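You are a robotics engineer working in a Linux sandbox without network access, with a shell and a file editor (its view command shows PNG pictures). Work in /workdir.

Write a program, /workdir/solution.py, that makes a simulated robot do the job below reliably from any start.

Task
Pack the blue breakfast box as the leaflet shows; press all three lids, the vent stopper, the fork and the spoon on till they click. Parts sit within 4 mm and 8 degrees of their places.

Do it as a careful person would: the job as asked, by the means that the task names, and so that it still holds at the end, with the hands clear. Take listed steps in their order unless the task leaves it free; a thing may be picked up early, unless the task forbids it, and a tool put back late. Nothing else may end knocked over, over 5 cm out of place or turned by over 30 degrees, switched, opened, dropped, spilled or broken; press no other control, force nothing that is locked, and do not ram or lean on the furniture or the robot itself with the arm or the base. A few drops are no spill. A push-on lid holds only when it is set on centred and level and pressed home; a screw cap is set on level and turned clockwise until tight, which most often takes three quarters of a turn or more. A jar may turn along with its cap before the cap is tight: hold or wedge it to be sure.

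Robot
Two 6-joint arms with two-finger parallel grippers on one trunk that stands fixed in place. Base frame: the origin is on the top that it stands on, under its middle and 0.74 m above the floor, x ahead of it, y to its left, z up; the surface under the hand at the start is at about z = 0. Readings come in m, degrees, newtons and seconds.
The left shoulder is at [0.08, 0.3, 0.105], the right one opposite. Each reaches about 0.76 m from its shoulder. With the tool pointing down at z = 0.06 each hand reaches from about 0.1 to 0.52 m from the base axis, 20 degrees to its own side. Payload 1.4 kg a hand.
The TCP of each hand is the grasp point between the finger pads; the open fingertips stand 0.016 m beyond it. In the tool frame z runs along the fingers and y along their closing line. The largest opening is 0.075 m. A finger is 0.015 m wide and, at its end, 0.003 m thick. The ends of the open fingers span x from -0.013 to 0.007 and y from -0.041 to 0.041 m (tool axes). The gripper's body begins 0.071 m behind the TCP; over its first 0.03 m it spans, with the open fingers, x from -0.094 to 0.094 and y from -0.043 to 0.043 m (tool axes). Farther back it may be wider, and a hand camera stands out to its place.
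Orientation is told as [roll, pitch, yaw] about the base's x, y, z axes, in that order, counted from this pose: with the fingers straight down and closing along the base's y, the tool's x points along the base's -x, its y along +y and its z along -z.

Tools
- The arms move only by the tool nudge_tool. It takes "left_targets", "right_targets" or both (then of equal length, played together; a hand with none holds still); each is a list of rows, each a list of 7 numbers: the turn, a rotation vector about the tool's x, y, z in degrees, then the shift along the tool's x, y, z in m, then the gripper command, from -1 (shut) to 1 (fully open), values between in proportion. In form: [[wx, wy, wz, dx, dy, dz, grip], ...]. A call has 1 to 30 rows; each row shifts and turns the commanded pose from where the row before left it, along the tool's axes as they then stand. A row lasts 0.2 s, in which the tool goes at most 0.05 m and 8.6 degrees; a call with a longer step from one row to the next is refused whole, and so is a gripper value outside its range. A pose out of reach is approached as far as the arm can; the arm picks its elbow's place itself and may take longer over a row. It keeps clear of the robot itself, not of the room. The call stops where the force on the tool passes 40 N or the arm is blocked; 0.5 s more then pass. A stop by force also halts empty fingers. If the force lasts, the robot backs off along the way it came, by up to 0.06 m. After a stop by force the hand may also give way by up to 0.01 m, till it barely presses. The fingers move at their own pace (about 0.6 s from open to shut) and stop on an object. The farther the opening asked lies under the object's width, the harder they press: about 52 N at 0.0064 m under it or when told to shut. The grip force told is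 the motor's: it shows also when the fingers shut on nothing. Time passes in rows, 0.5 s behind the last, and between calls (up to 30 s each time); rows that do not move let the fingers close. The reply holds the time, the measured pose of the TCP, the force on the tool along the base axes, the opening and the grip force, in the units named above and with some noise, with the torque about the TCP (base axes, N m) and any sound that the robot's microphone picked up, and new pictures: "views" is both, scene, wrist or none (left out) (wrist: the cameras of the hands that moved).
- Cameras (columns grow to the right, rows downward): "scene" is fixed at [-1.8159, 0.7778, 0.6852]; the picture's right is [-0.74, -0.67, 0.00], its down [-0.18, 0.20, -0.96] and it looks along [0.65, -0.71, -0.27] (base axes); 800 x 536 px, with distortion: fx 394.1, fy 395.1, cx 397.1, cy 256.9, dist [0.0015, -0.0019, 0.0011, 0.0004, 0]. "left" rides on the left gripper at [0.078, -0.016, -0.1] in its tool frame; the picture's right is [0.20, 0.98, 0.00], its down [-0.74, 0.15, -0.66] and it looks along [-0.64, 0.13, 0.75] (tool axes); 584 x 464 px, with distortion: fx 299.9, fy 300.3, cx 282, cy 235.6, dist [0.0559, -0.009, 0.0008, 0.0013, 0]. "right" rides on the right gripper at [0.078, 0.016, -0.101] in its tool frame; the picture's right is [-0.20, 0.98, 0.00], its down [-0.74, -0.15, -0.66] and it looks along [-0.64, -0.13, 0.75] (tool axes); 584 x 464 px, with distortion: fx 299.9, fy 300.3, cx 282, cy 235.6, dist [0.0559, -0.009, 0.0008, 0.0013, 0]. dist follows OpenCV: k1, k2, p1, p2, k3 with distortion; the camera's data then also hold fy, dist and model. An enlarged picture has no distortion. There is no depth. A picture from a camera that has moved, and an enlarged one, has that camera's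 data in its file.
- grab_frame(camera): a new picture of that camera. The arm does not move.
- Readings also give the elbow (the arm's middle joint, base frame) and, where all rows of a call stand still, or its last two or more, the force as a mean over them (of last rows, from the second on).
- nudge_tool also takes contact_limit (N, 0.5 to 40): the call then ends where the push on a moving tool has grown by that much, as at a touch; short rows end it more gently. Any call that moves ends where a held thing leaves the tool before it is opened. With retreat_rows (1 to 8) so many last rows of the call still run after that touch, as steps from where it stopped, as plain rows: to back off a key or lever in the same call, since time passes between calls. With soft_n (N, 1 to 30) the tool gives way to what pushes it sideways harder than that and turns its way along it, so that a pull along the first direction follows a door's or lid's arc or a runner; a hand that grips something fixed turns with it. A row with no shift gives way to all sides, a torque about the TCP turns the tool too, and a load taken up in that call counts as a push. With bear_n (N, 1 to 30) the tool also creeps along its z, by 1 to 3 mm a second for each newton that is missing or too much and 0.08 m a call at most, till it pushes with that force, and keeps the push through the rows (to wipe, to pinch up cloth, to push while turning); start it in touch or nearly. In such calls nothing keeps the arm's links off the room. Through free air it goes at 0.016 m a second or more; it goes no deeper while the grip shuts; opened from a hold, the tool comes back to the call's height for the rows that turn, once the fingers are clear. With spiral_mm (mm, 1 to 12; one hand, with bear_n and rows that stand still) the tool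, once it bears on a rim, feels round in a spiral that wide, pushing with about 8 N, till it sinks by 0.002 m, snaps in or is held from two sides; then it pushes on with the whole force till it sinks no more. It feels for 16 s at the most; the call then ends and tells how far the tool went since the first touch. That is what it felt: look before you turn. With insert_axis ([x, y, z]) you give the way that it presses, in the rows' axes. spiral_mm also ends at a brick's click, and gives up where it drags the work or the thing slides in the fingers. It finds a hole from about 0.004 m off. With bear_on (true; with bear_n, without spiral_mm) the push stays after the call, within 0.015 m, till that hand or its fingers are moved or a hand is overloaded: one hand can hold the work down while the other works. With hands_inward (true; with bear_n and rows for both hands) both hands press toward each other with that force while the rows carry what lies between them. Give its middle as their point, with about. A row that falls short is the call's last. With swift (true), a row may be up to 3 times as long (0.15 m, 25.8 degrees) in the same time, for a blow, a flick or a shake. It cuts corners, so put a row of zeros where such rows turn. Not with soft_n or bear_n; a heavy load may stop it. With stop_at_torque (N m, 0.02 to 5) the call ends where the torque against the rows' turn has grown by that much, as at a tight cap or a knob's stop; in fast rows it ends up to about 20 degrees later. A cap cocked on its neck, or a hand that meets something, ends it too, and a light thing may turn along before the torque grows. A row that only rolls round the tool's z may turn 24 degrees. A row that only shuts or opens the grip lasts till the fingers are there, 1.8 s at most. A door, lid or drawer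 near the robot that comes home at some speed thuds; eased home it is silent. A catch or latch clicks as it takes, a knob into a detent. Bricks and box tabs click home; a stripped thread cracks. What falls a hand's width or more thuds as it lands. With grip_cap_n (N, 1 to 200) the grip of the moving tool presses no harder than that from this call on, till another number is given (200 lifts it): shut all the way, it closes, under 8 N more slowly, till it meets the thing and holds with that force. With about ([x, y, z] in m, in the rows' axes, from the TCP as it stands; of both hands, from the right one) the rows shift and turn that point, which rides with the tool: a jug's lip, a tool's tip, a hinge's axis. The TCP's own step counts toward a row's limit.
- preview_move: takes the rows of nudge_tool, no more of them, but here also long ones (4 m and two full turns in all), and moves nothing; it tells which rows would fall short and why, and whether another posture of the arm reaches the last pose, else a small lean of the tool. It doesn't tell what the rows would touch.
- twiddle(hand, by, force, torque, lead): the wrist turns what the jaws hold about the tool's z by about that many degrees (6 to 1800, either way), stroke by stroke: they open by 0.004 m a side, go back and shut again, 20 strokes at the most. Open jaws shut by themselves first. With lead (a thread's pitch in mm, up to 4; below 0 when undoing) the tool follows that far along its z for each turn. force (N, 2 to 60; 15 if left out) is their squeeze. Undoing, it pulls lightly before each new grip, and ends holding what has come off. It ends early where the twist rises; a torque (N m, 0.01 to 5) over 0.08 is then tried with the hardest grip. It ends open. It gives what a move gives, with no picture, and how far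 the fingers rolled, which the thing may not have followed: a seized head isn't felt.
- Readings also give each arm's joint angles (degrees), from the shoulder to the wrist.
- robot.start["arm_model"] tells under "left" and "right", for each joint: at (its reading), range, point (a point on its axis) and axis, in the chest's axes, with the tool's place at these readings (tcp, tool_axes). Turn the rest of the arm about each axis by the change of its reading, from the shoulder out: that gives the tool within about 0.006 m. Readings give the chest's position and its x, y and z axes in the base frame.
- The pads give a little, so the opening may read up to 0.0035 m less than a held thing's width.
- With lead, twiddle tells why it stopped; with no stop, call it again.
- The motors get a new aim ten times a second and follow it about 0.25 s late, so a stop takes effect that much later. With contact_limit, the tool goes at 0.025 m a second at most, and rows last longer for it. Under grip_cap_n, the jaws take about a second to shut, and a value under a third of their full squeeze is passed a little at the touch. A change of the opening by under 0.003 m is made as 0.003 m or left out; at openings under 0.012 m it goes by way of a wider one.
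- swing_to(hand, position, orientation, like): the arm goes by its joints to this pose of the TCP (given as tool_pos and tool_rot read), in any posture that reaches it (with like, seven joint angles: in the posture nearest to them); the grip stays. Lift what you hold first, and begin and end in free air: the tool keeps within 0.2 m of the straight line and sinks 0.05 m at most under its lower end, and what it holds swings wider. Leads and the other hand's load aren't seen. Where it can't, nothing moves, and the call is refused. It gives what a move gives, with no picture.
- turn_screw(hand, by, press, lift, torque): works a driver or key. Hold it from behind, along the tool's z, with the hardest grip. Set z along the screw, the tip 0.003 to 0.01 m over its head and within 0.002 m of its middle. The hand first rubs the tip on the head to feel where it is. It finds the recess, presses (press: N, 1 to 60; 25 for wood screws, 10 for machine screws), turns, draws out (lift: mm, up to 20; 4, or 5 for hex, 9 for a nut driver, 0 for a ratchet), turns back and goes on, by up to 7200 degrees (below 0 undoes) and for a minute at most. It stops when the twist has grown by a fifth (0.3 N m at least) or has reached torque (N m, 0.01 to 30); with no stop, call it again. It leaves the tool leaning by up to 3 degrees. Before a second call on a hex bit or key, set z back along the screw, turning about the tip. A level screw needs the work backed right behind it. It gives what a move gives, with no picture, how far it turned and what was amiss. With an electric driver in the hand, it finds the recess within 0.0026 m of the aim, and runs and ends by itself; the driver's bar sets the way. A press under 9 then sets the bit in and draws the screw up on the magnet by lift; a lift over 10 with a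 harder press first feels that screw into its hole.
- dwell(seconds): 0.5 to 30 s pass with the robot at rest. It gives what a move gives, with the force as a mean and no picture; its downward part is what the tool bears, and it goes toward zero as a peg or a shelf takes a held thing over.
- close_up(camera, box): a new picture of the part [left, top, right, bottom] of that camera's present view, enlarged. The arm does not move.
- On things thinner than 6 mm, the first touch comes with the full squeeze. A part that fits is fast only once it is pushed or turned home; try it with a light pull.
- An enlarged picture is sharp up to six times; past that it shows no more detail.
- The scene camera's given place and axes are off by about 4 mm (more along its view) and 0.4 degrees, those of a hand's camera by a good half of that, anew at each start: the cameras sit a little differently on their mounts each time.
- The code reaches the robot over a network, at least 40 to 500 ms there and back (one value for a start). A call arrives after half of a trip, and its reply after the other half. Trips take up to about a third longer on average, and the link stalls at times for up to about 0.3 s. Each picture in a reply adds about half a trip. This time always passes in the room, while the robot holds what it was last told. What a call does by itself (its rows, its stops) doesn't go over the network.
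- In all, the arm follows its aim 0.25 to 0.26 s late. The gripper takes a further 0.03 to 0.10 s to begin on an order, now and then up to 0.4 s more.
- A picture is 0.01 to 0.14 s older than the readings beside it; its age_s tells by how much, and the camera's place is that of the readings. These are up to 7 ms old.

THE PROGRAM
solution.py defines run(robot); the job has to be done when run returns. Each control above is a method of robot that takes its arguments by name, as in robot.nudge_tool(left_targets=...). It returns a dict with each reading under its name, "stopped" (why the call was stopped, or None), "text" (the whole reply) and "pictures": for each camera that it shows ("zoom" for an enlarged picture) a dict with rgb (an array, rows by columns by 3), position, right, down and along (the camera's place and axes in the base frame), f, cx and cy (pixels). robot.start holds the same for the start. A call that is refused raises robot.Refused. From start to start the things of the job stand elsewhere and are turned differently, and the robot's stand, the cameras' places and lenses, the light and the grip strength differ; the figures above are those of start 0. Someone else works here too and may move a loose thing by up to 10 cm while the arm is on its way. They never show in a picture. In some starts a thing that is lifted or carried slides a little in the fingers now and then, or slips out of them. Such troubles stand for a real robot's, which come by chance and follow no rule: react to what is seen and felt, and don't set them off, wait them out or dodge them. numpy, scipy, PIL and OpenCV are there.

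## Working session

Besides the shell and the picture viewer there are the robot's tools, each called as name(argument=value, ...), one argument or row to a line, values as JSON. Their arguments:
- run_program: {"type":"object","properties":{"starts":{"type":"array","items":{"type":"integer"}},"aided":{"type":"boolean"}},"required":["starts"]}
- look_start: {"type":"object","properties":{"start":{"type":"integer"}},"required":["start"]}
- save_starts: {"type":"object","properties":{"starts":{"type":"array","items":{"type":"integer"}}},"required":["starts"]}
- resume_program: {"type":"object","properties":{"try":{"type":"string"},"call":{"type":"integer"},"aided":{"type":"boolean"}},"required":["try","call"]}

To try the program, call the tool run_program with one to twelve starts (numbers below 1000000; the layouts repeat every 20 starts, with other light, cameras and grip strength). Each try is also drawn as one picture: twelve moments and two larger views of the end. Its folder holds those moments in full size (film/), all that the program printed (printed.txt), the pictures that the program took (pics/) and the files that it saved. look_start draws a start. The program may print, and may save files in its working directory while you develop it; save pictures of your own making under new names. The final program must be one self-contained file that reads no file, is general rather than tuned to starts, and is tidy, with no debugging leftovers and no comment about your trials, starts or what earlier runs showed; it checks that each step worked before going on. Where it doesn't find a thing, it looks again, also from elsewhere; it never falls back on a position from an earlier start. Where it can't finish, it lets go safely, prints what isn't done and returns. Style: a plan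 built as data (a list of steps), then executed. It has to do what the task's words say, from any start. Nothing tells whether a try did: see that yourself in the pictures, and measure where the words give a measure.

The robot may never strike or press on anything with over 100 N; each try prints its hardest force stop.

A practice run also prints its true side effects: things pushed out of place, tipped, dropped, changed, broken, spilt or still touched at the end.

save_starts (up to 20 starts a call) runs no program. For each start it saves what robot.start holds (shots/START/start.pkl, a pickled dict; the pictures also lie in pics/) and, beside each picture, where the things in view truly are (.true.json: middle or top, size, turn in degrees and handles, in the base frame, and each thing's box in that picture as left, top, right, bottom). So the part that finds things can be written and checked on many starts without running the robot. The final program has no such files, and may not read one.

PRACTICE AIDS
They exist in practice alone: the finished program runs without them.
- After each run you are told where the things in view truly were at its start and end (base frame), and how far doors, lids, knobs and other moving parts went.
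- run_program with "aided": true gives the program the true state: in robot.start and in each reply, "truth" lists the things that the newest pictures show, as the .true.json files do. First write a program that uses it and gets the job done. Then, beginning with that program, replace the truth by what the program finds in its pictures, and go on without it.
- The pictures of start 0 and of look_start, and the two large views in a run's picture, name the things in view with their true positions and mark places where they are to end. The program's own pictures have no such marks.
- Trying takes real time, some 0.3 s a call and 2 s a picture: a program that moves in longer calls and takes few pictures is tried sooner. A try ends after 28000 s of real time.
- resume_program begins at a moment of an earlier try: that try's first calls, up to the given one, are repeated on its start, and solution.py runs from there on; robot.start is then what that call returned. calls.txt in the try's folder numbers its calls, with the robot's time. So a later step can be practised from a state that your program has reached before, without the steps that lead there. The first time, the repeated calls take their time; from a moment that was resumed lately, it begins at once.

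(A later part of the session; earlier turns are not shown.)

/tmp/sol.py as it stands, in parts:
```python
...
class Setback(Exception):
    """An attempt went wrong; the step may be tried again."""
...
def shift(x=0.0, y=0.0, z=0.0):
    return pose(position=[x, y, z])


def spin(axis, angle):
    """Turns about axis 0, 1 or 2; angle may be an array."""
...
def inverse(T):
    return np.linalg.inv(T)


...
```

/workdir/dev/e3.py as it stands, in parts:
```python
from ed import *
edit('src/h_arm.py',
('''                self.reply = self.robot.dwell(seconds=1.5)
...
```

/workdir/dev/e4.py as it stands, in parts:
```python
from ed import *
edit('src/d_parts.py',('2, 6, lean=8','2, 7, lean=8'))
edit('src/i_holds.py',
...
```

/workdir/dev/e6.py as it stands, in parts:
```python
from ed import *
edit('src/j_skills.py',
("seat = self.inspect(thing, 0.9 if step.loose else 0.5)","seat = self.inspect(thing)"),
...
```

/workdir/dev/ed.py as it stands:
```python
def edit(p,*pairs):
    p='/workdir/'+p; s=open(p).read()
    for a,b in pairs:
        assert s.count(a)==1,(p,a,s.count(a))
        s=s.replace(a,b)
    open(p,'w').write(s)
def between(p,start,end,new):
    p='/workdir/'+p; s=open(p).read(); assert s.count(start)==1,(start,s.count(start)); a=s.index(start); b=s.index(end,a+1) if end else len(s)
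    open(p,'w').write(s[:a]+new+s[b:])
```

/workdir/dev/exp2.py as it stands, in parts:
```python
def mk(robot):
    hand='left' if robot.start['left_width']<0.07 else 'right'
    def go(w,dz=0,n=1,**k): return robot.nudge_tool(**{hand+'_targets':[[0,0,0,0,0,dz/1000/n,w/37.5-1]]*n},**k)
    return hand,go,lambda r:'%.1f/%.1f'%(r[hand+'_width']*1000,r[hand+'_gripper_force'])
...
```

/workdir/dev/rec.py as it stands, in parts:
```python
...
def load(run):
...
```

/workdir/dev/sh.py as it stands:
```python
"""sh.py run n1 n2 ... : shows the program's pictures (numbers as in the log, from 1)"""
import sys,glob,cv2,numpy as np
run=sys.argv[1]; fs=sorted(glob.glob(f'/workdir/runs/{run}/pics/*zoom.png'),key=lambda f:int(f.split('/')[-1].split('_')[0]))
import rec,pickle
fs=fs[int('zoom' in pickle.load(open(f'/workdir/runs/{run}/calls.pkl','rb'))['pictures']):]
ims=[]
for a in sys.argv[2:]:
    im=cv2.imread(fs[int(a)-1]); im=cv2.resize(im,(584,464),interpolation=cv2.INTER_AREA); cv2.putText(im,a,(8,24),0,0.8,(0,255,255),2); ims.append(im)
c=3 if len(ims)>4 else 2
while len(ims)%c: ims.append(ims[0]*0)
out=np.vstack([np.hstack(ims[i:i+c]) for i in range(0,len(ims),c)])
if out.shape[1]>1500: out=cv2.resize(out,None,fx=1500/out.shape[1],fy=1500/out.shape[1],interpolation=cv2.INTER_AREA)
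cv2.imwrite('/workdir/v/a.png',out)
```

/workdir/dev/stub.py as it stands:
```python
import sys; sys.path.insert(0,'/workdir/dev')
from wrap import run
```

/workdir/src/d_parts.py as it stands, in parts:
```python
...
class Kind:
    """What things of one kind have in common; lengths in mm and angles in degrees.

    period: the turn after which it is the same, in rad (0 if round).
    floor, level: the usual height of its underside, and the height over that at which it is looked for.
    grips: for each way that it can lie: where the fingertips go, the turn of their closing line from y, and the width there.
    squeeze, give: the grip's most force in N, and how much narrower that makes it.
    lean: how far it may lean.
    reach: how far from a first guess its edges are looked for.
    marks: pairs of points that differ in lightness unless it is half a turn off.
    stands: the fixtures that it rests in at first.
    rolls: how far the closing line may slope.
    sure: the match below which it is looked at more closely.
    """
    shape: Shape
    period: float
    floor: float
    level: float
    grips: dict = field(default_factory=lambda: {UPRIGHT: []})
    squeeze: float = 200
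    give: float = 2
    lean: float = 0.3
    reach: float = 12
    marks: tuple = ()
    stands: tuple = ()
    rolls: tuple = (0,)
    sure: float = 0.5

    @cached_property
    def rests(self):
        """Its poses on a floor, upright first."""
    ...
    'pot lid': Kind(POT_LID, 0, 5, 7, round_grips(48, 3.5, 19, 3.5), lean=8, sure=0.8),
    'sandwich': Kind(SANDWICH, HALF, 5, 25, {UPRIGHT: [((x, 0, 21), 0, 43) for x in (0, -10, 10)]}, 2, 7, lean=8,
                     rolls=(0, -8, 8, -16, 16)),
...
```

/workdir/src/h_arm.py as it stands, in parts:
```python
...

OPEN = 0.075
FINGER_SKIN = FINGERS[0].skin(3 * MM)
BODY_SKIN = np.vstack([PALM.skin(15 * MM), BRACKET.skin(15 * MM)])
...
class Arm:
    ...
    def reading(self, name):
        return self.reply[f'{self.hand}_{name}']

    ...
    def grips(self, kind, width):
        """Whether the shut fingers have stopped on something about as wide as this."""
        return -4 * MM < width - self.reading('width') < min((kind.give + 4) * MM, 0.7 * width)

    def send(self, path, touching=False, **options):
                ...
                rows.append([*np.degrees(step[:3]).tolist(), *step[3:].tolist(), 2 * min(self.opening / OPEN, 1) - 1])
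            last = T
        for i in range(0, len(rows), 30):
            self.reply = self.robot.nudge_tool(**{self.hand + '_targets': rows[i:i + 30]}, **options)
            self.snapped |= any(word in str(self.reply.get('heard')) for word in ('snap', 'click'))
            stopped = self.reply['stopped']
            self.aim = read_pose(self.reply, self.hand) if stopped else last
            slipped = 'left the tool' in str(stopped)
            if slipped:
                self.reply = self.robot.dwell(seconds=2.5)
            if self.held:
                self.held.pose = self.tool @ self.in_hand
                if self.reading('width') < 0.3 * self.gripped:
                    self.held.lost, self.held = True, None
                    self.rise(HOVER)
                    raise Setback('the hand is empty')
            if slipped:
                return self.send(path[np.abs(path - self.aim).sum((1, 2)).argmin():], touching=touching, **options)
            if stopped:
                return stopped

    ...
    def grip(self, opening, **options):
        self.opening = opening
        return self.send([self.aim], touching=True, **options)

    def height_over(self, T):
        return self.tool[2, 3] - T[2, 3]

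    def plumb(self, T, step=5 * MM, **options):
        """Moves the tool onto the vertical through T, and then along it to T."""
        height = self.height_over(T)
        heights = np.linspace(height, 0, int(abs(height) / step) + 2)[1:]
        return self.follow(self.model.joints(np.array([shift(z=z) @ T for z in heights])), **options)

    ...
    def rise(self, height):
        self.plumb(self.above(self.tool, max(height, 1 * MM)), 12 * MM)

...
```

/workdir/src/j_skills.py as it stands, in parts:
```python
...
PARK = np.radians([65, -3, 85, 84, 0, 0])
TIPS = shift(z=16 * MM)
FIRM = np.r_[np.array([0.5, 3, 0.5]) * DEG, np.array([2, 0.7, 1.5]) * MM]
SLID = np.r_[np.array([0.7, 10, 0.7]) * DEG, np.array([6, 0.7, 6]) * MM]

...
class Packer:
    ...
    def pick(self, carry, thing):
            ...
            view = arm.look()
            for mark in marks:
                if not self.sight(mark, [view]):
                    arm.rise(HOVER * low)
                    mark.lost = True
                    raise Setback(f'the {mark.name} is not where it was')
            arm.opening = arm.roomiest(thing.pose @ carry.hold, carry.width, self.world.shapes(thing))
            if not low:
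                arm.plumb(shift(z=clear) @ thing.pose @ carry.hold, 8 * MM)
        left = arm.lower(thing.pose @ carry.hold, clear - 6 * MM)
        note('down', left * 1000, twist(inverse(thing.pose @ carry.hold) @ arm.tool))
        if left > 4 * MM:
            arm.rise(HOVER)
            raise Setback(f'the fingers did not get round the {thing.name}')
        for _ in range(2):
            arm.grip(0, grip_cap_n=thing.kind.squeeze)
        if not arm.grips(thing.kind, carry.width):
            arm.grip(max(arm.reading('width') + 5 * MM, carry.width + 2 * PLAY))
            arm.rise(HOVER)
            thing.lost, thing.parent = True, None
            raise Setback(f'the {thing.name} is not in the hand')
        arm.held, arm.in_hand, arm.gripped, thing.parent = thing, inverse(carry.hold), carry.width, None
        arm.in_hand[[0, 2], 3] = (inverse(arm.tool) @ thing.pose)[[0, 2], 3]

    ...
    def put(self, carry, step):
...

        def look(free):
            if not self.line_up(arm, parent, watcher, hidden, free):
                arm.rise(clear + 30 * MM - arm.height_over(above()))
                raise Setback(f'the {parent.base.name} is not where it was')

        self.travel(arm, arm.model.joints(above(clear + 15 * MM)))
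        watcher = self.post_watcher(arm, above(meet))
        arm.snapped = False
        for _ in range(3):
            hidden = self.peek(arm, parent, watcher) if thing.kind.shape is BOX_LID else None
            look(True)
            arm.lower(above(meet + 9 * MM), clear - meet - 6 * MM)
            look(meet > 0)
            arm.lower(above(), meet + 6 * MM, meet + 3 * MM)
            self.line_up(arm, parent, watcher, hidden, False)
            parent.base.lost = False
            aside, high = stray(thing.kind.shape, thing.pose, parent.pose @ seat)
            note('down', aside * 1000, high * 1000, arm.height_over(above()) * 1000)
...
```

View /workdir/v/a.png

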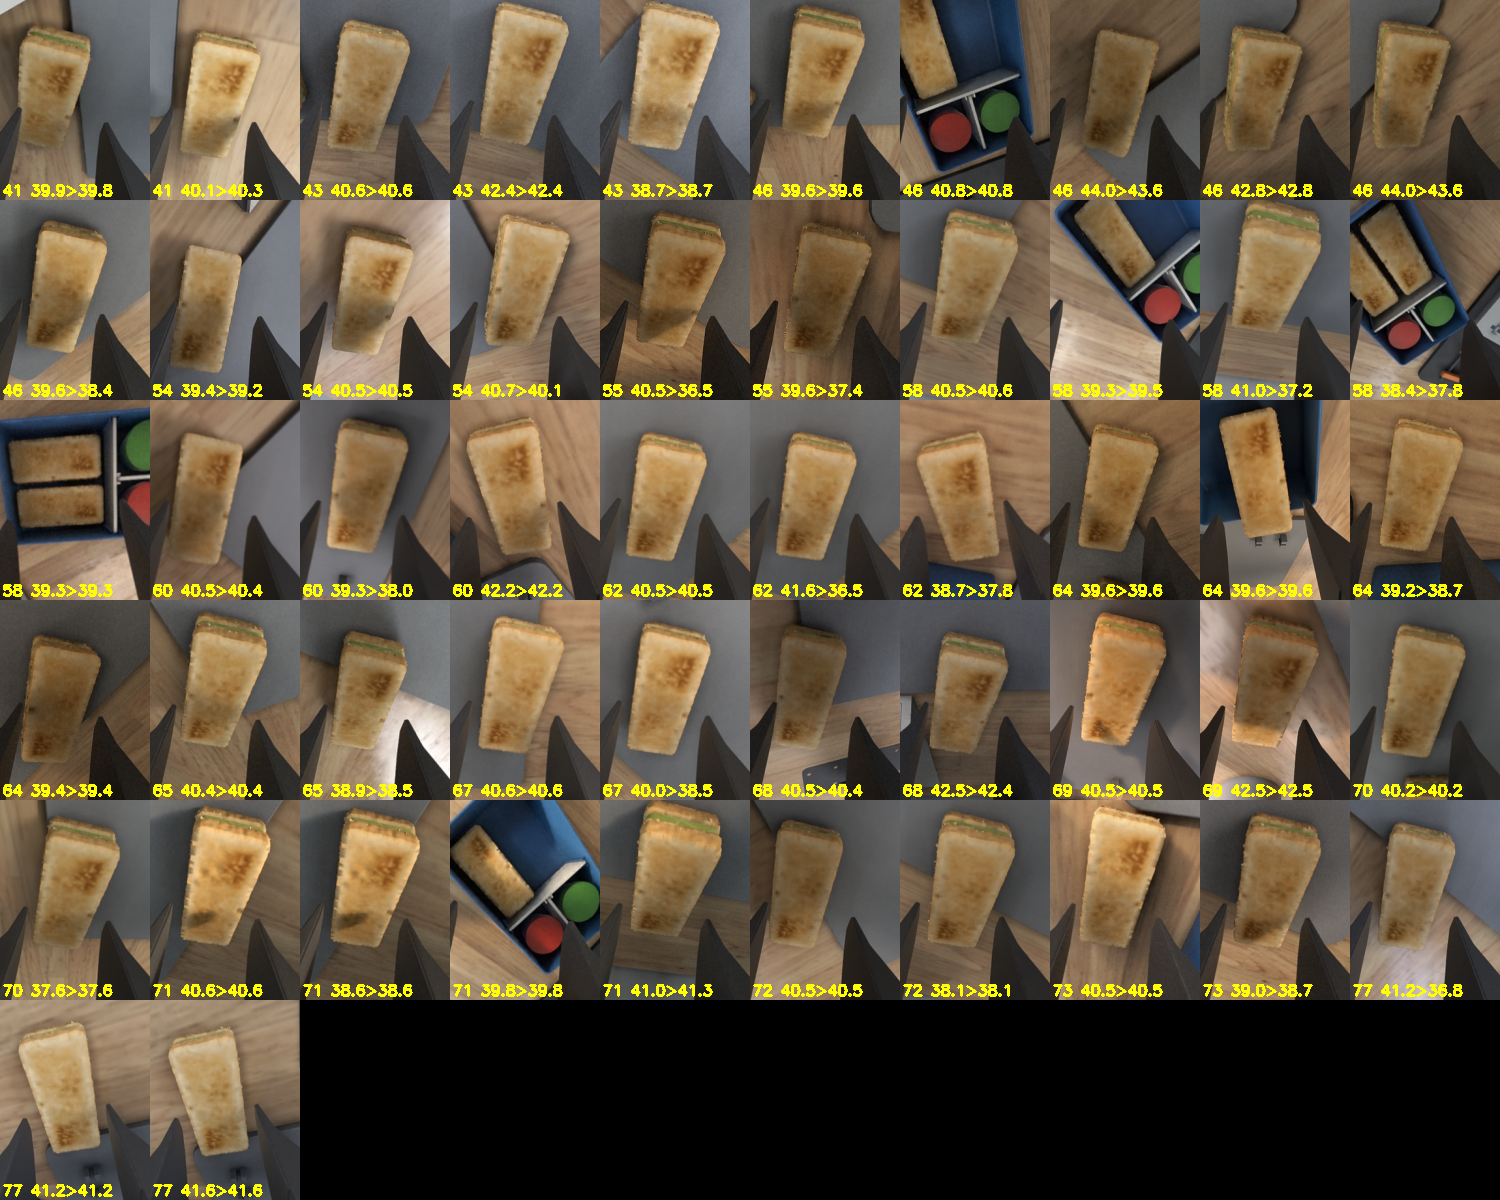

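```bash
cd /workdir; cat >> dev/exp2.py <<'EOF'
def vary(robot):
    import numpy as np
    hand,go,f=mk(robot)
    def mv(v): robot.nudge_tool(**{hand+'_targets':[[*v[:3],*(v[3:]/1000),0.45]]*1+[[0]*6+[0.45]]})
    go(54,grip_cap_n=2)
    for i,a in ((0,0),(0,3),(0,-3),(0,6),(0,-6),(1,7),(1,-7),(2,4),(2,-4),(3,6),(3,-6),(3,12),(3,-12),(5,-3),(5,4),(0,0)):
        v=np.zeros(6); v[i]=a; mv(v); out=[]
        for k in range(3):
            out.append(f(go(0,grip_cap_n=2))); go(50+2.2*k); robot.dwell(seconds=1)
        print('rx ry rz x y z'.split()[i],a,*out,end=' | '); mv(-v)
EOF
cat > solution.py <<'EOF'
import sys; sys.path.insert(0,'/workdir/dev')
from exp2 import *
def run(robot): vary(robot)
EOF
```

```text
(no output)
```

resume_program(
  try="041_start60",
  call=297,
)

```text
start 60: the program ran to its end; ended at 820 s after 177 calls; force stops 0; side effects: none; picture: runs/055_start60/film.png
truly, at the start (base frame, m): blue breakfast box middle [0.306, -0.043, 0.028], turned -97.0 degrees; long divider middle [0.404, 0.128, 0.033], turned -90.0 degrees; short divider middle [0.259, 0.13, 0.033], turned 0.0 degrees; green dip pot middle [0.135, 0.151, 0.018], turned -166.0 degrees; red dip pot middle [0.234, 0.295, 0.028], turned -90.0 degrees; toasted sandwich middle [0.501, 0.359, 0.024], turned -55.0 degrees; toasted sandwich middle [0.173, 0.007, 0.016], turned -111.0 degrees; red pot lid middle [0.291, 0.379, 0.015], turned -117.0 degrees; box lid middle [0.461, -0.399, 0.026], turned -171.0 degrees; orange fork middle [0.234, -0.309, 0.023], turned -90.0 degrees; orange spoon middle [0.294, -0.308, 0.023], turned -90.0 degrees; black packing board middle [0.344, -0.355, 0.009], turned -90.0 degrees; grey packing board middle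 [0.344, 0.235, 0.013], turned -90.0 degrees; leaflet middle [0.609, -0.066, 0.133], turned -91.0 degrees; napkin middle [0.326, -0.62, 0.024], its own corners [[0.333, -0.635, 0.001], [0.389, -0.701, 0.005], [0.402, -0.629, 0.031], [0.207, -0.533, 0.003]], 23% lying open
truly, at the end (base frame, m): blue breakfast box middle [0.306, -0.045, 0.028], turned -97.0 degrees; long divider middle [0.303, -0.067, 0.027], turned -98.0 degrees; toasted sandwich middle [0.284, -0.003, 0.02], turned -97.0 degrees; toasted sandwich middle [0.173, 0.008, 0.016], turned -112.0 degrees; green pot lid middle [0.329, -0.106, 0.037], turned 7.0 degrees; box lid middle [0.461, -0.399, 0.026], turned -171.0 degrees; orange spoon middle [0.294, -0.308, 0.023], turned -90.0 degrees; grey packing board middle [0.344, 0.235, 0.013], turned -90.0 degrees; black packing board middle [0.344, -0.355, 0.009], turned -90.0 degrees; leaflet middle [0.609, -0.066, 0.133], turned -91.0 degrees
rx 0 41.4/2.0 43.8/1.7 42.3/2.5 | rx 3 39.2/3.0 39.7/3.7 39.3/3.9 | rx -3 39.5/5.0 39.7/2.9 38.6/2.5 | rx 6 39.2/5.7 39.6/2.3 39.7/4.6 | rx -6 37.6/7.4 40.0/3.7 39.6/7.3 | ry 7 42.3/2.4 40.8/1.0 38.8/4.3 | ry -7 38.4/3.1 40.8/1.5 38.7/3.1 | rz 4 41.9/1.1 40.4/1.8 38.4/2.8 | rz -4 38.7/4.2 37.6/3.5 41.3/1.2 | x 6 39.0/3.1 40.5/2.9 43.0/2.4 | x -6 37.4/3.8 43.6/1.0 42.8/1.3 | x 12 41.4/1.7 41.8/1.5 43.3/2.1 | x -12 41.5/1.0 41.3/2.0 40.7/1.7 | z -3 38.0/3.3 43.3/2.1 42.7/1.6 | z 4 42.0/1.7 43.5/1.9 42.9/1.6 | rx 0 41.4/2.1 43.8/2.0 42.2/2.5 |
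```

resume_program(
  try="041_start62",
  call=256,
)

```text
start 62: the program ran to its end; ended at 853 s after 177 calls; force stops 0; side effects: none; picture: runs/056_start62/film.png
truly, at the start (base frame, m): blue breakfast box middle [0.327, -0.044, 0.028], turned -98.0 degrees; long divider middle [0.404, 0.128, 0.033], turned -90.0 degrees; short divider middle [0.259, 0.13, 0.033], turned 0.0 degrees; green dip pot middle [0.151, 0.164, 0.018], turned 115.0 degrees; red dip pot middle [0.234, 0.295, 0.028], turned -90.0 degrees; toasted sandwich middle [0.34, 0.293, 0.026], turned 19.0 degrees; toasted sandwich middle [0.181, 0.005, 0.016], turned -160.0 degrees; green pot lid middle [0.314, 0.21, 0.015], turned -90.0 degrees; red pot lid middle [0.332, 0.384, 0.015], turned -77.0 degrees; box lid middle [0.381, -0.314, 0.026], turned -94.0 degrees; orange fork middle [0.212, -0.285, 0.023], turned -94.0 degrees; orange spoon middle [0.272, -0.289, 0.023], turned -94.0 degrees; grey packing board middle [0.344, 0.235, 0.013], turned -90.0 degrees; black packing board middle [0.319, -0.339, 0.009], turned -94.0 degrees; leaflet middle [0.6, -0.051, 0.133], turned -90.0 degrees; napkin middle [0.326, -0.62, 0.024], its own corners [[0.333, -0.635, 0.001], [0.389, -0.701, 0.005], [0.402, -0.629, 0.031], [0.207, -0.533, 0.003]], 23% lying open
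truly, at the end (base frame, m): blue breakfast box middle [0.327, -0.044, 0.028], turned -98.0 degrees; long divider middle [0.323, -0.066, 0.027], turned -98.0 degrees; short divider middle [0.319, -0.101, 0.027], turned -98.0 degrees; toasted sandwich middle [0.343, 0.294, 0.026], turned 18.0 degrees; toasted sandwich middle [0.181, 0.005, 0.016], turned -160.0 degrees; green pot lid middle [0.347, -0.105, 0.037], turned -9.0 degrees; red pot lid middle [0.288, -0.096, 0.037], turned -56.0 degrees; box lid middle [0.381, -0.314, 0.026], turned -94.0 degrees; orange fork middle [0.212, -0.285, 0.023], turned -94.0 degrees; orange spoon middle [0.272, -0.289, 0.023], turned -94.0 degrees; grey packing board middle [0.344, 0.235, 0.013], turned -90.0 degrees; napkin middle [0.326, -0.62, 0.024], its own corners [[0.333, -0.635, 0.001], [0.389, -0.701, 0.005], [0.402, -0.629, 0.031], [0.207, -0.533, 0.003]], 23% lying open; black packing board middle [0.319, -0.339, 0.009], turned -94.0 degrees; leaflet middle [0.6, -0.051, 0.133], turned -90.0 degrees
rx 0 38.9/3.3 38.3/6.3 40.0/1.3 | rx 3 38.9/2.9 41.2/2.0 39.2/3.1 | rx -3 39.1/3.7 39.2/10.4 38.5/3.1 | rx 6 39.6/5.0 40.0/3.6 39.4/3.5 | rx -6 39.8/5.8 41.4/1.7 39.2/3.9 | ry 7 41.4/2.2 38.5/4.8 40.7/1.3 | ry -7 38.0/3.4 40.9/12.6 38.5/2.9 | rz 4 40.7/8.7 39.8/3.4 39.2/2.8 | rz -4 42.7/0.7 40.3/1.5 38.3/2.5 | x 6 41.8/1.1 39.6/3.8 40.0/3.6 | x -6 38.3/3.1 38.7/5.8 38.9/3.4 | x 12 38.3/3.4 40.7/0.8 39.1/3.4 | x -12 38.0/3.1 40.1/8.9 38.7/3.6 | z -3 38.3/3.9 40.5/1.2 40.1/0.8 | z 4 38.2/4.1 40.3/1.8 39.1/2.1 | rx 0 38.5/5.6 38.5/2.5 40.3/11.1 |
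```

```bash
cd /workdir; cp dev/stub.py solution.py; ./py - <<'EOF'
from ed import *
edit('src/h_arm.py',
("""        return -4 * MM < width - self.reading('width') < min((kind.give + 4) * MM, 0.7 * width)
""","""        return self.reading('gripper_force') > SLACK and -4 * MM < width - self.reading('width') < min((kind.give + 4) * MM, 0.7 * width)

    def mind_load(self, slipped):
        \"\"\"Keeps track of the load; after a slip, or with slack fingers, they are shut to tell whether it is gone.\"\"\"
        if slipped or self.reading('gripper_force') < SLACK:
            self.opening = 0
            self.reply = self.robot.nudge_tool(**{self.hand + '_targets': [[0] * 6 + [-1]] * 12})
        self.held.pose = self.tool @ self.in_hand
        if self.reading('width') < 0.3 * self.gripped:
            self.held.lost, self.held = True, None
            self.rise(HOVER)
            raise Setback('the hand is empty')
"""),
("""            if slipped:
                self.reply = self.robot.dwell(seconds=2.5)
            if self.held:
                self.held.pose = self.tool @ self.in_hand
                if self.reading('width') < 0.3 * self.gripped:
                    self.held.lost, self.held = True, None
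                    self.rise(HOVER)
                    raise Setback('the hand is empty')
""","""            if self.held:
                self.mind_load(slipped)
"""),
("OPEN = 0.075\n","OPEN, SLACK = 0.075, 0.8\n"))
edit('src/d_parts.py',
("""    lean: how far it may lean.
""","""    shut: the opening that the fingers are shut to.
    lean: how far it may lean.
"""),
("""    give: float = 2
""","""    give: float = 2
    shut: float = 0
"""),
("}, 2, 7, lean=8,","}, 2, 7, 38, lean=8,"))
edit('src/j_skills.py',
("""                arm.plumb(shift(z=clear) @ thing.pose @ carry.hold, 8 * MM)
""","""                arm.plumb(shift(z=clear) @ thing.pose @ carry.hold, 8 * MM, grip_cap_n=thing.kind.squeeze)
"""),
("""        for _ in range(2):
            arm.grip(0, grip_cap_n=thing.kind.squeeze)
""","""        arm.clasp(thing.kind, thing.pose @ carry.hold)
"""),
("""        arm.snapped = False
        for _ in range(3):
""","""        arm.grip(arm.opening)
        arm.snapped = False
        for _ in range(3):
"""),
("TIPS = shift(z=16 * MM)\n",""))
edit('src/h_arm.py',
("""    def height_over(self, T):
""","""    def clasp(self, kind, T):
        \"\"\"Shuts the fingers on a part, with the tool at T.

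        A soft part holds only once it has given way. Met flat, it stops the fingers too soon,
        so they then try again a little aslant, and in the end a little harder.
        \"\"\"
        wide = self.opening
        for roll, *more in CLASPS:
            if roll:
                self.grip(wide, grip_cap_n=kind.squeeze)
                self.plumb(T @ TIPS @ spin(0, roll * DEG) @ inverse(TIPS), contact_limit=15)
            self.grip(kind.shut * MM)
            for extra in more:
                self.grip(kind.shut * MM, grip_cap_n=kind.squeeze + extra)
                if not kind.shut or self.reading('width') < (kind.shut + 1.5) * MM:
                    return

    def height_over(self, T):
"""),
("CARRY = ","TIPS = shift(z=16 * MM)\nCLASPS = [(0, 0), (3, 0), (-3, 0, 1), (4, 0, 1, 2)]\nCARRY = "))
EOF
./nl runs/041_start64 | tail -n +1 | cut -c1-140 | awk 'NR>0' | wc -l; cat nl sm
```

```text
1
#!/bin/bash
# nl run... : the main notes of runs
for r in "$@"; do echo "== $r"; /workdir/lg $r 0 99999 ${W:-150} | grep -E "${P:-STEP|carry|setback|orient|slid|found|find|pressed|seated|Error|allows}" ; done
#!/bin/bash
# sm run... : setbacks, and the worst true offset at the last check of each part
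for r in "$@"; do r=$(basename $r); echo "== $r $(cat /workdir/runs/$r/printed.txt)"; P="setback|found|Error|relay|pressed False|Stopped" W=100 /workdir/nl $r | tail -n +2 | sed -E "s/carry //; s/setback //; s/'//g; s/\/[0-9]+ / /" | tr '\n' ';'; echo
/workdir/py - <<PY
import re,numpy as np
S={'long divider':(22.1,0),'short divider':(57.5,0),'red pot':(58,-30.5),'green pot':(58,30.5),'red pot lid':(58,-30.5),'green pot lid':(58,30.5),'first sandwich':(-37.5,-27),'second sandwich':(-37.5,27),'stopper':(74,0),'fork':(0,-43),'spoon':(0,43)}
out={}
for l in open('/workdir/runs/$r/log.txt'):
    if ' STEP ' in l: s=l.split(' STEP ')[1].strip()
    m=re.search(r'seated.*true\((\S+) (\S+)',l)
    if m: out.setdefault(s,[]).append('%.1f'%np.hypot(float(m[1])-S[s][0],float(m[2])-S[s][1]))
print('  ',' '.join(''.join(w[0] for w in k.split())+':'+'>'.join(v) for k,v in out.items()))
PY
doneawk: fatal: cannot open file `/workdir/runs/runs/041_start64/log.txt' for reading: No such file or directory
```

```bash
cd /workdir; P='STEP|carry|setback|find|found|orient|search|down' W=130 ./nl runs/041_start64 | sed -n '/STEP red pot lid/,$p' | head -120
```

```text
awk: fatal: cannot open file `/workdir/runs/runs/041_start64/log.txt' for reading: No such file or directory
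```

```bash
cd /workdir; P='STEP|carry|setback|find|found|orient|search|down' W=130 ./nl 041_start64 | sed -n '/STEP red pot lid/,$p' | head -130
```

```text
#152/55 STEP red pot lid
#214/55 carry red pot lid ('left', 12.3, 'relay', 40, 40)
#220/57 down 14.5 [0.1 -0.2 -0.3 7.8 0.5 -12.4]
#221/57 setback the fingers did not get round the red pot lid
#227/57 carry red pot lid ('left', 4.7, '', 10, 10)
#233/59 down 15.9 [-0.1 -0.1 -0.1 -2.3 -0.2 -15.8]
#234/59 setback the fingers did not get round the red pot lid
#283/59 carry red pot lid ('left', 8.6, 'relay', 20, 20)
#289/61 down 77.9 [0 0.3 0.1 27.6 0.5 -72.9]
#290/61 setback the fingers did not get round the red pot lid
#309/61 carry red pot lid ('left', 6.8, '', 10, 10)
#317/63 down 23.2 [-0.3 -0.5 0.1 -2.4 0 -23.1]
#318/63 setback the fingers did not get round the red pot lid
#374/63 carry red pot lid ('left', 11.2, 'relay', 20, 20)
#380/65 down 77 [-0.2 0.2 -0.2 26.2 1.1 -72.4]
#381/65 setback the fingers did not get round the red pot lid
#446/65 carry red pot lid ('left', 16.8, 'relay', 40, 40)
#452/67 down 48.5 [-0.1 0.1 -0.1 30.4 0 -37.8]
#453/67 setback the fingers did not get round the red pot lid
#476/67 carry red pot lid ('left', 9.3, '', 9, 10)
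#484/69 down 6.15 [0.1 -0.2 0.1 -1.1 0.3 -6.1]
#485/69 setback the fingers did not get round the red pot lid
#535/69 carry red pot lid ('right', 11.7, 'relay', 40, 40)
#541/71 down -0.45 [0.2 -0.1 0.1 0.1 0.1 0.6]
#550/71 carry red pot lid ('right', 1.5, '', 0, 0)
#556/73 down 0.83 [-0.2 0 -0.2 0.1 1.2 -0.8]
#573/79 down 0.375 0.592 0.589
#586/80 STEP green pot lid
#586/80 carry green pot lid ('left', 3.3, '', 0, 1)
#593/82 down 0.676 [-0.1 -0.2 0.3 0.3 -1.1 -0.7]
#611/88 down 0.937 1.64 1.65
#623/89 STEP first sandwich
#623/89 carry first sandwich ('left', 1.7, '', 0, 0)
#629/91 down -1.88 [0.2 -0.2 0 0.2 -0.1 1.9]
#635/91 setback the hand is empty
#635/91 find first sandwich
#640/93 search first sandwich [306.8 84.9 33.8] 37.5 m0.97 s490
#640/93 found [306.8 84.9 33.8] 37.5
#646/96 orient first sandwich 38.2 m0.82 s600
#649/96 carry first sandwich ('right', 7.1, 'relay', 18, 20)
#655/98 down 1.81 [-0.2 -0.2 0 0.1 -0.2 -1.9]
#670/101 orient first sandwich 0.00546 m0.91 s813
#670/101 carry first sandwich ('left', 1.6, '', 0, 0)
#677/103 down 0.305 [-0.1 0.2 0.1 0.2 0.5 -0.3]
#694/109 down 1.32 1.01 1.02
#699/110 STEP second sandwich
#699/110 carry second sandwich ('left', 2.4, '', 11, 1)
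#705/112 down 1.14 [-0.1 -0.1 0.1 0.4 0.1 -1.1]
#711/112 setback the hand is empty
#711/112 find second sandwich
#715/114 search second sandwich [449.6 274.2 12.4] 14.1 m0.73 s479
#715/114 found [449.6 274.2 12.4] 14.1
#722/117 orient second sandwich 0.00487 m0.23 s762
#722/117 search second sandwich [440.2 292.2 -0 ] 0.00201 m0.55 s410
#722/117 found [440.2 292.2 -0 ] 0.00201
#728/120 orient second sandwich 0.00217 m0.15 s789
#728/120 search second sandwich [458 257.4 -0 ] 0.00214 m0.38 s557
#728/120 found [458 257.4 -0 ] 0.00214
#734/123 orient second sandwich 0.00344 m0.11 s791
```

```bash
cd /workdir; ./lg 041_start64 214 234 150; ./lg 041_start64 629 635 150;  ./lg 041_start64 705 711 150; ./py sh.py 041_start64 57 59 61 92 113 116
```

```text
#214/55 allows left [108.3 117.6 18.3] None
#214/55 carry red pot lid ('left', 12.3, 'relay', 40, 40)
 .215 l n26 [33.4 146.2 87.2] F [0 -1 1] w75 g0 
#216/56 sight red pot lid [0 0 0.1 -2.4 9.7 2.5] m0.99 s301
 .217 l n6 [33.9 154.5 74.9] F [-1 2 2] w60.1 g0 {'left hand out of reach, approached as far as the arm can': "row 3 (row 3: the arm would meet the ro
#218/57 sight red pot lid [0 0 -0.1 0 -0.4 1.6] m0.99 s301
 .219 l n8 cont=15 [35.4 154.6 42.6] F [-0 0 1] w57 g0 {'left hand out of reach, approached as far as the arm can': "row 8 (row 8: the arm would meet 
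 .220 l n2 [36.3 154.2 44.5] F [-0 -1 -1] w57 g0 
#220/57 down 14.5 [0.1 -0.2 -0.3 7.8 0.5 -12.4]
 .221 l n6 [36.1 155.3 104.9] F [0 -0 -3] w57 g0 
#221/57 setback the fingers did not get round the red pot lid
#222/57 allows left [31.9 155.3 23.5] left hand would fall short: row 7, 8 (row 7: the arm would meet the robot's body; short by 0.017 m and 0 degrees
#223/57 allows left [31.9 155.3 23.5] left hand would fall short: row 7, 8 (row 7: the arm would meet the robot's body; short by 0.017 m and 0 degrees
#224/57 allows left [32.7 155.4 23.7] left hand would fall short: row 7, 8 (row 7: the arm would meet the robot's body; short by 0.019 m and 0 degrees
#225/57 allows left [32.7 155.6 23.7] left hand would fall short: row 7, 8 (row 7: the arm would meet the robot's body; short by 0.019 m and 0 degrees
#226/57 allows left [31.9 155.3 23.5] left hand would fall short: row 7, 8 (row 7: the arm would meet the robot's body; short by 0.019 m and 0 degrees
#227/57 allows left [32.6 155.8 23.7] None
#227/57 carry red pot lid ('left', 4.7, '', 10, 10)
 .228 l n15 [33.6 170.7 84.2] F [-0 -2 2] w75 g0 
#229/58 sight red pot lid [0.1 -0.1 0 5.8 -5.1 -1.4] m0.93 s236
 .230 l n6 [39.1 164 40.5] F [0 1 2] w51 g0 
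#231/59 sight red pot lid [0.1 -0.1 -0.4 -0.1 0.1 -0.8] m0.89 s222
 .232 l n2 cont=15 [38.4 165.2 35.9] F [1 -0 0] w51 g0 
 .233 l n2 [38.6 165.3 37.8] F [1 -1 -1] w51 g0 
#233/59 down 15.9 [-0.1 -0.1 -0.1 -2.3 -0.2 -15.8]
 .234 l n6 [37.4 167.1 97.3] F [1 -0 -2] w51 g0 
#234/59 setback the fingers did not get round the red pot lid
 .629 l n3 cont=15 [307.5 475.3 47.5] F [1 0 1] w56.1 g0 
#629/91 down -1.88 [0.2 -0.2 0 0.2 -0.1 1.9]
 .630 l n1 grip=2 [307.7 475.6 47.2] F [1 0 1] w39.6 g3 
 .631 l n1 grip=2 [307.7 475.6 47.2] F [0 1 0] w39.6 g3 
 .632 l n6 [307 474 107.3] F [-3 -2 -4] w39.6 g2 
 .635 l n3 [285.7 75.5 150.1] F [-3 4 -2] w0.2 g0 
#635/91 setback the hand is empty
#635/91 find first sandwich
 .705 l n4 cont=15 [446.2 384.4 39 ] F [1 0 0] w55.7 g0 
#705/112 down 1.14 [-0.1 -0.1 0.1 0.4 0.1 -1.1]
 .706 l n1 grip=2 [447 383.8 37.9] F [1 0 2] w39.4 g4 
 .707 l n1 grip=2 [447.1 383.8 38 ] F [1 0 2] w39.4 g5 
 .708 l n6 [446.8 383.5 97.3] F [0 -0 -1] w32.1 g2 
 .711 l n3 [414.7 253.9 154.9] F [-3 1 -3] w0 g8 
#711/112 setback the hand is empty
#711/112 find second sandwich
```

View /workdir/v/a.png

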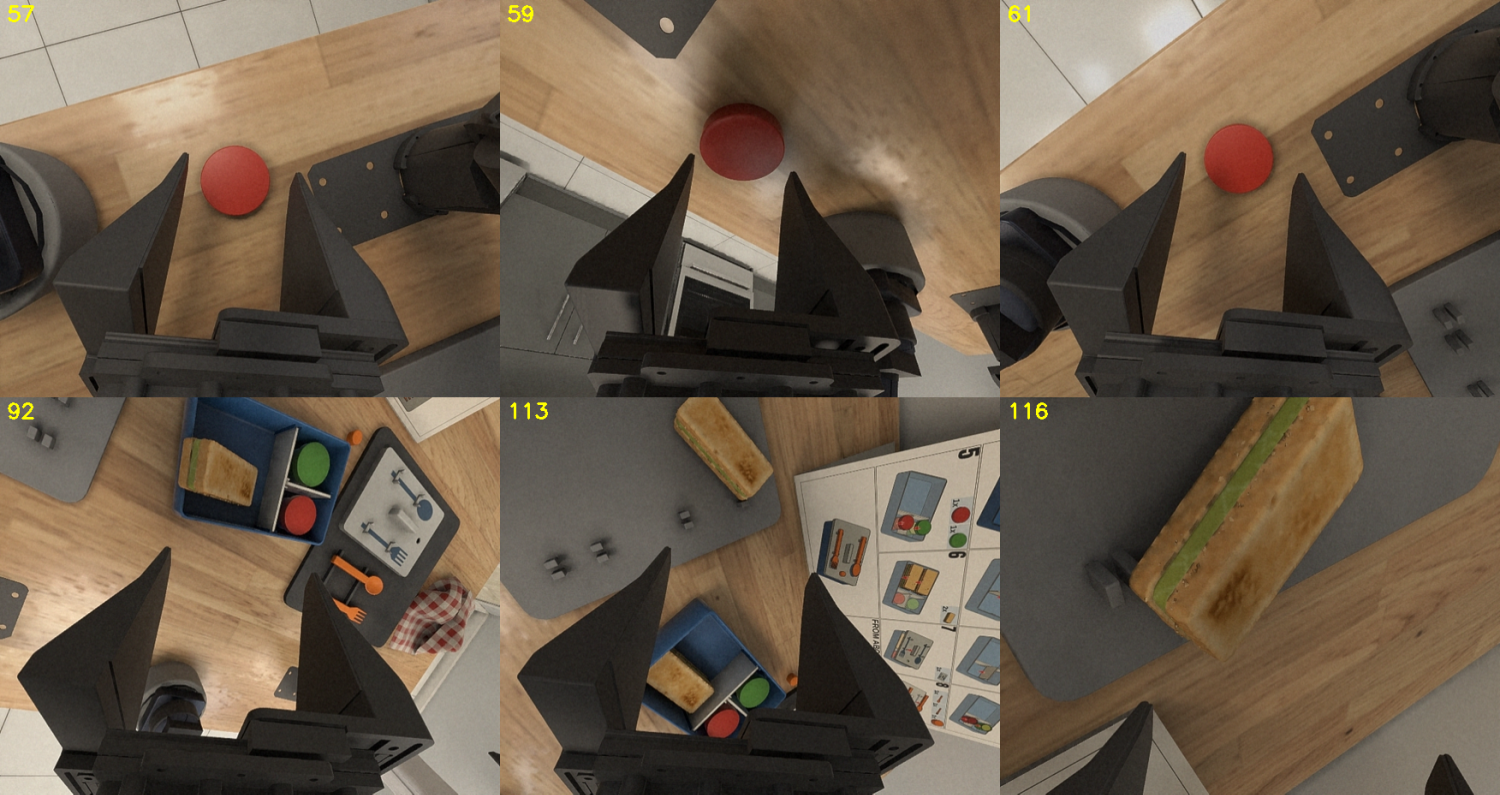

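```bash
cd /workdir; ./py - <<'EOF'
import rec,numpy as np
st,calls=rec.load('/workdir/runs/041_start64')
for i in (282,283,286,288,373,374,379,446):
    n,k,r=calls[i-1]
    print(i,n,len(k.get('left_targets',k.get('right_targets',[]))),(r['text'] if isinstance(r,dict) else str(r))[:0], [v for kk,v in r.items() if 'reach' in kk] if n=='nudge_tool' else r['text'][:420] if isinstance(r,dict) else r)
EOF
./lg 041_start64 283 290 130
```

```text
282 preview_move 8  every row is in reach
283 preview_move 8  every row is in reach
286 nudge_tool 6  ["row 2 (row 2: the arm would meet the robot's body; short by 0.003 m and 0.0 degrees)"]
288 nudge_tool 8  ["row 2 (row 2: the arm would meet the robot's body; short by 0.005 m and 0.0 degrees)"]
373 preview_move 8  every row is in reach
374 preview_move 8  every row is in reach
379 nudge_tool 8  ["row 2 (row 2: the arm would meet the robot's body; short by 0.005 m and 0.0 degrees)"]
446 preview_move 8  every row is in reach
#283/59 allows left [196.3 66 19.9] None
#283/59 carry red pot lid ('left', 8.6, 'relay', 20, 20)
 .284 l n28 [34.8 157.9 89.2] F [1 0 2] w75 g0 
#285/60 sight red pot lid [0 -0.1 -0.1 -3 4.2 0.7] m0.98 s301
 .286 l n6 [30.5 161.3 76.1] F [-0 0 2] w62.9 g0 {'left hand out of reach, approached as far as the arm can': "row 2 (row 2: the a
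#287/61 sight red pot lid [0 0 0.1 0 0 0.1] m0.98 s301
 .288 l n8 cont=15 [30.3 161.6 73.6] F [-0 0 1] w57 g0 {'left hand out of reach, approached as far as the arm can': "row 2 (row 2:
 .289 l n2 [30.8 163 106.9] F [-0 -0 -2] w57 g0 
#289/61 down 77.9 [0 0.3 0.1 27.6 0.5 -72.9]
 .290 l n2 [30.9 163.6 121.8] F [-1 2 -0] w57 g0 
#290/61 setback the fingers did not get round the red pot lid
```

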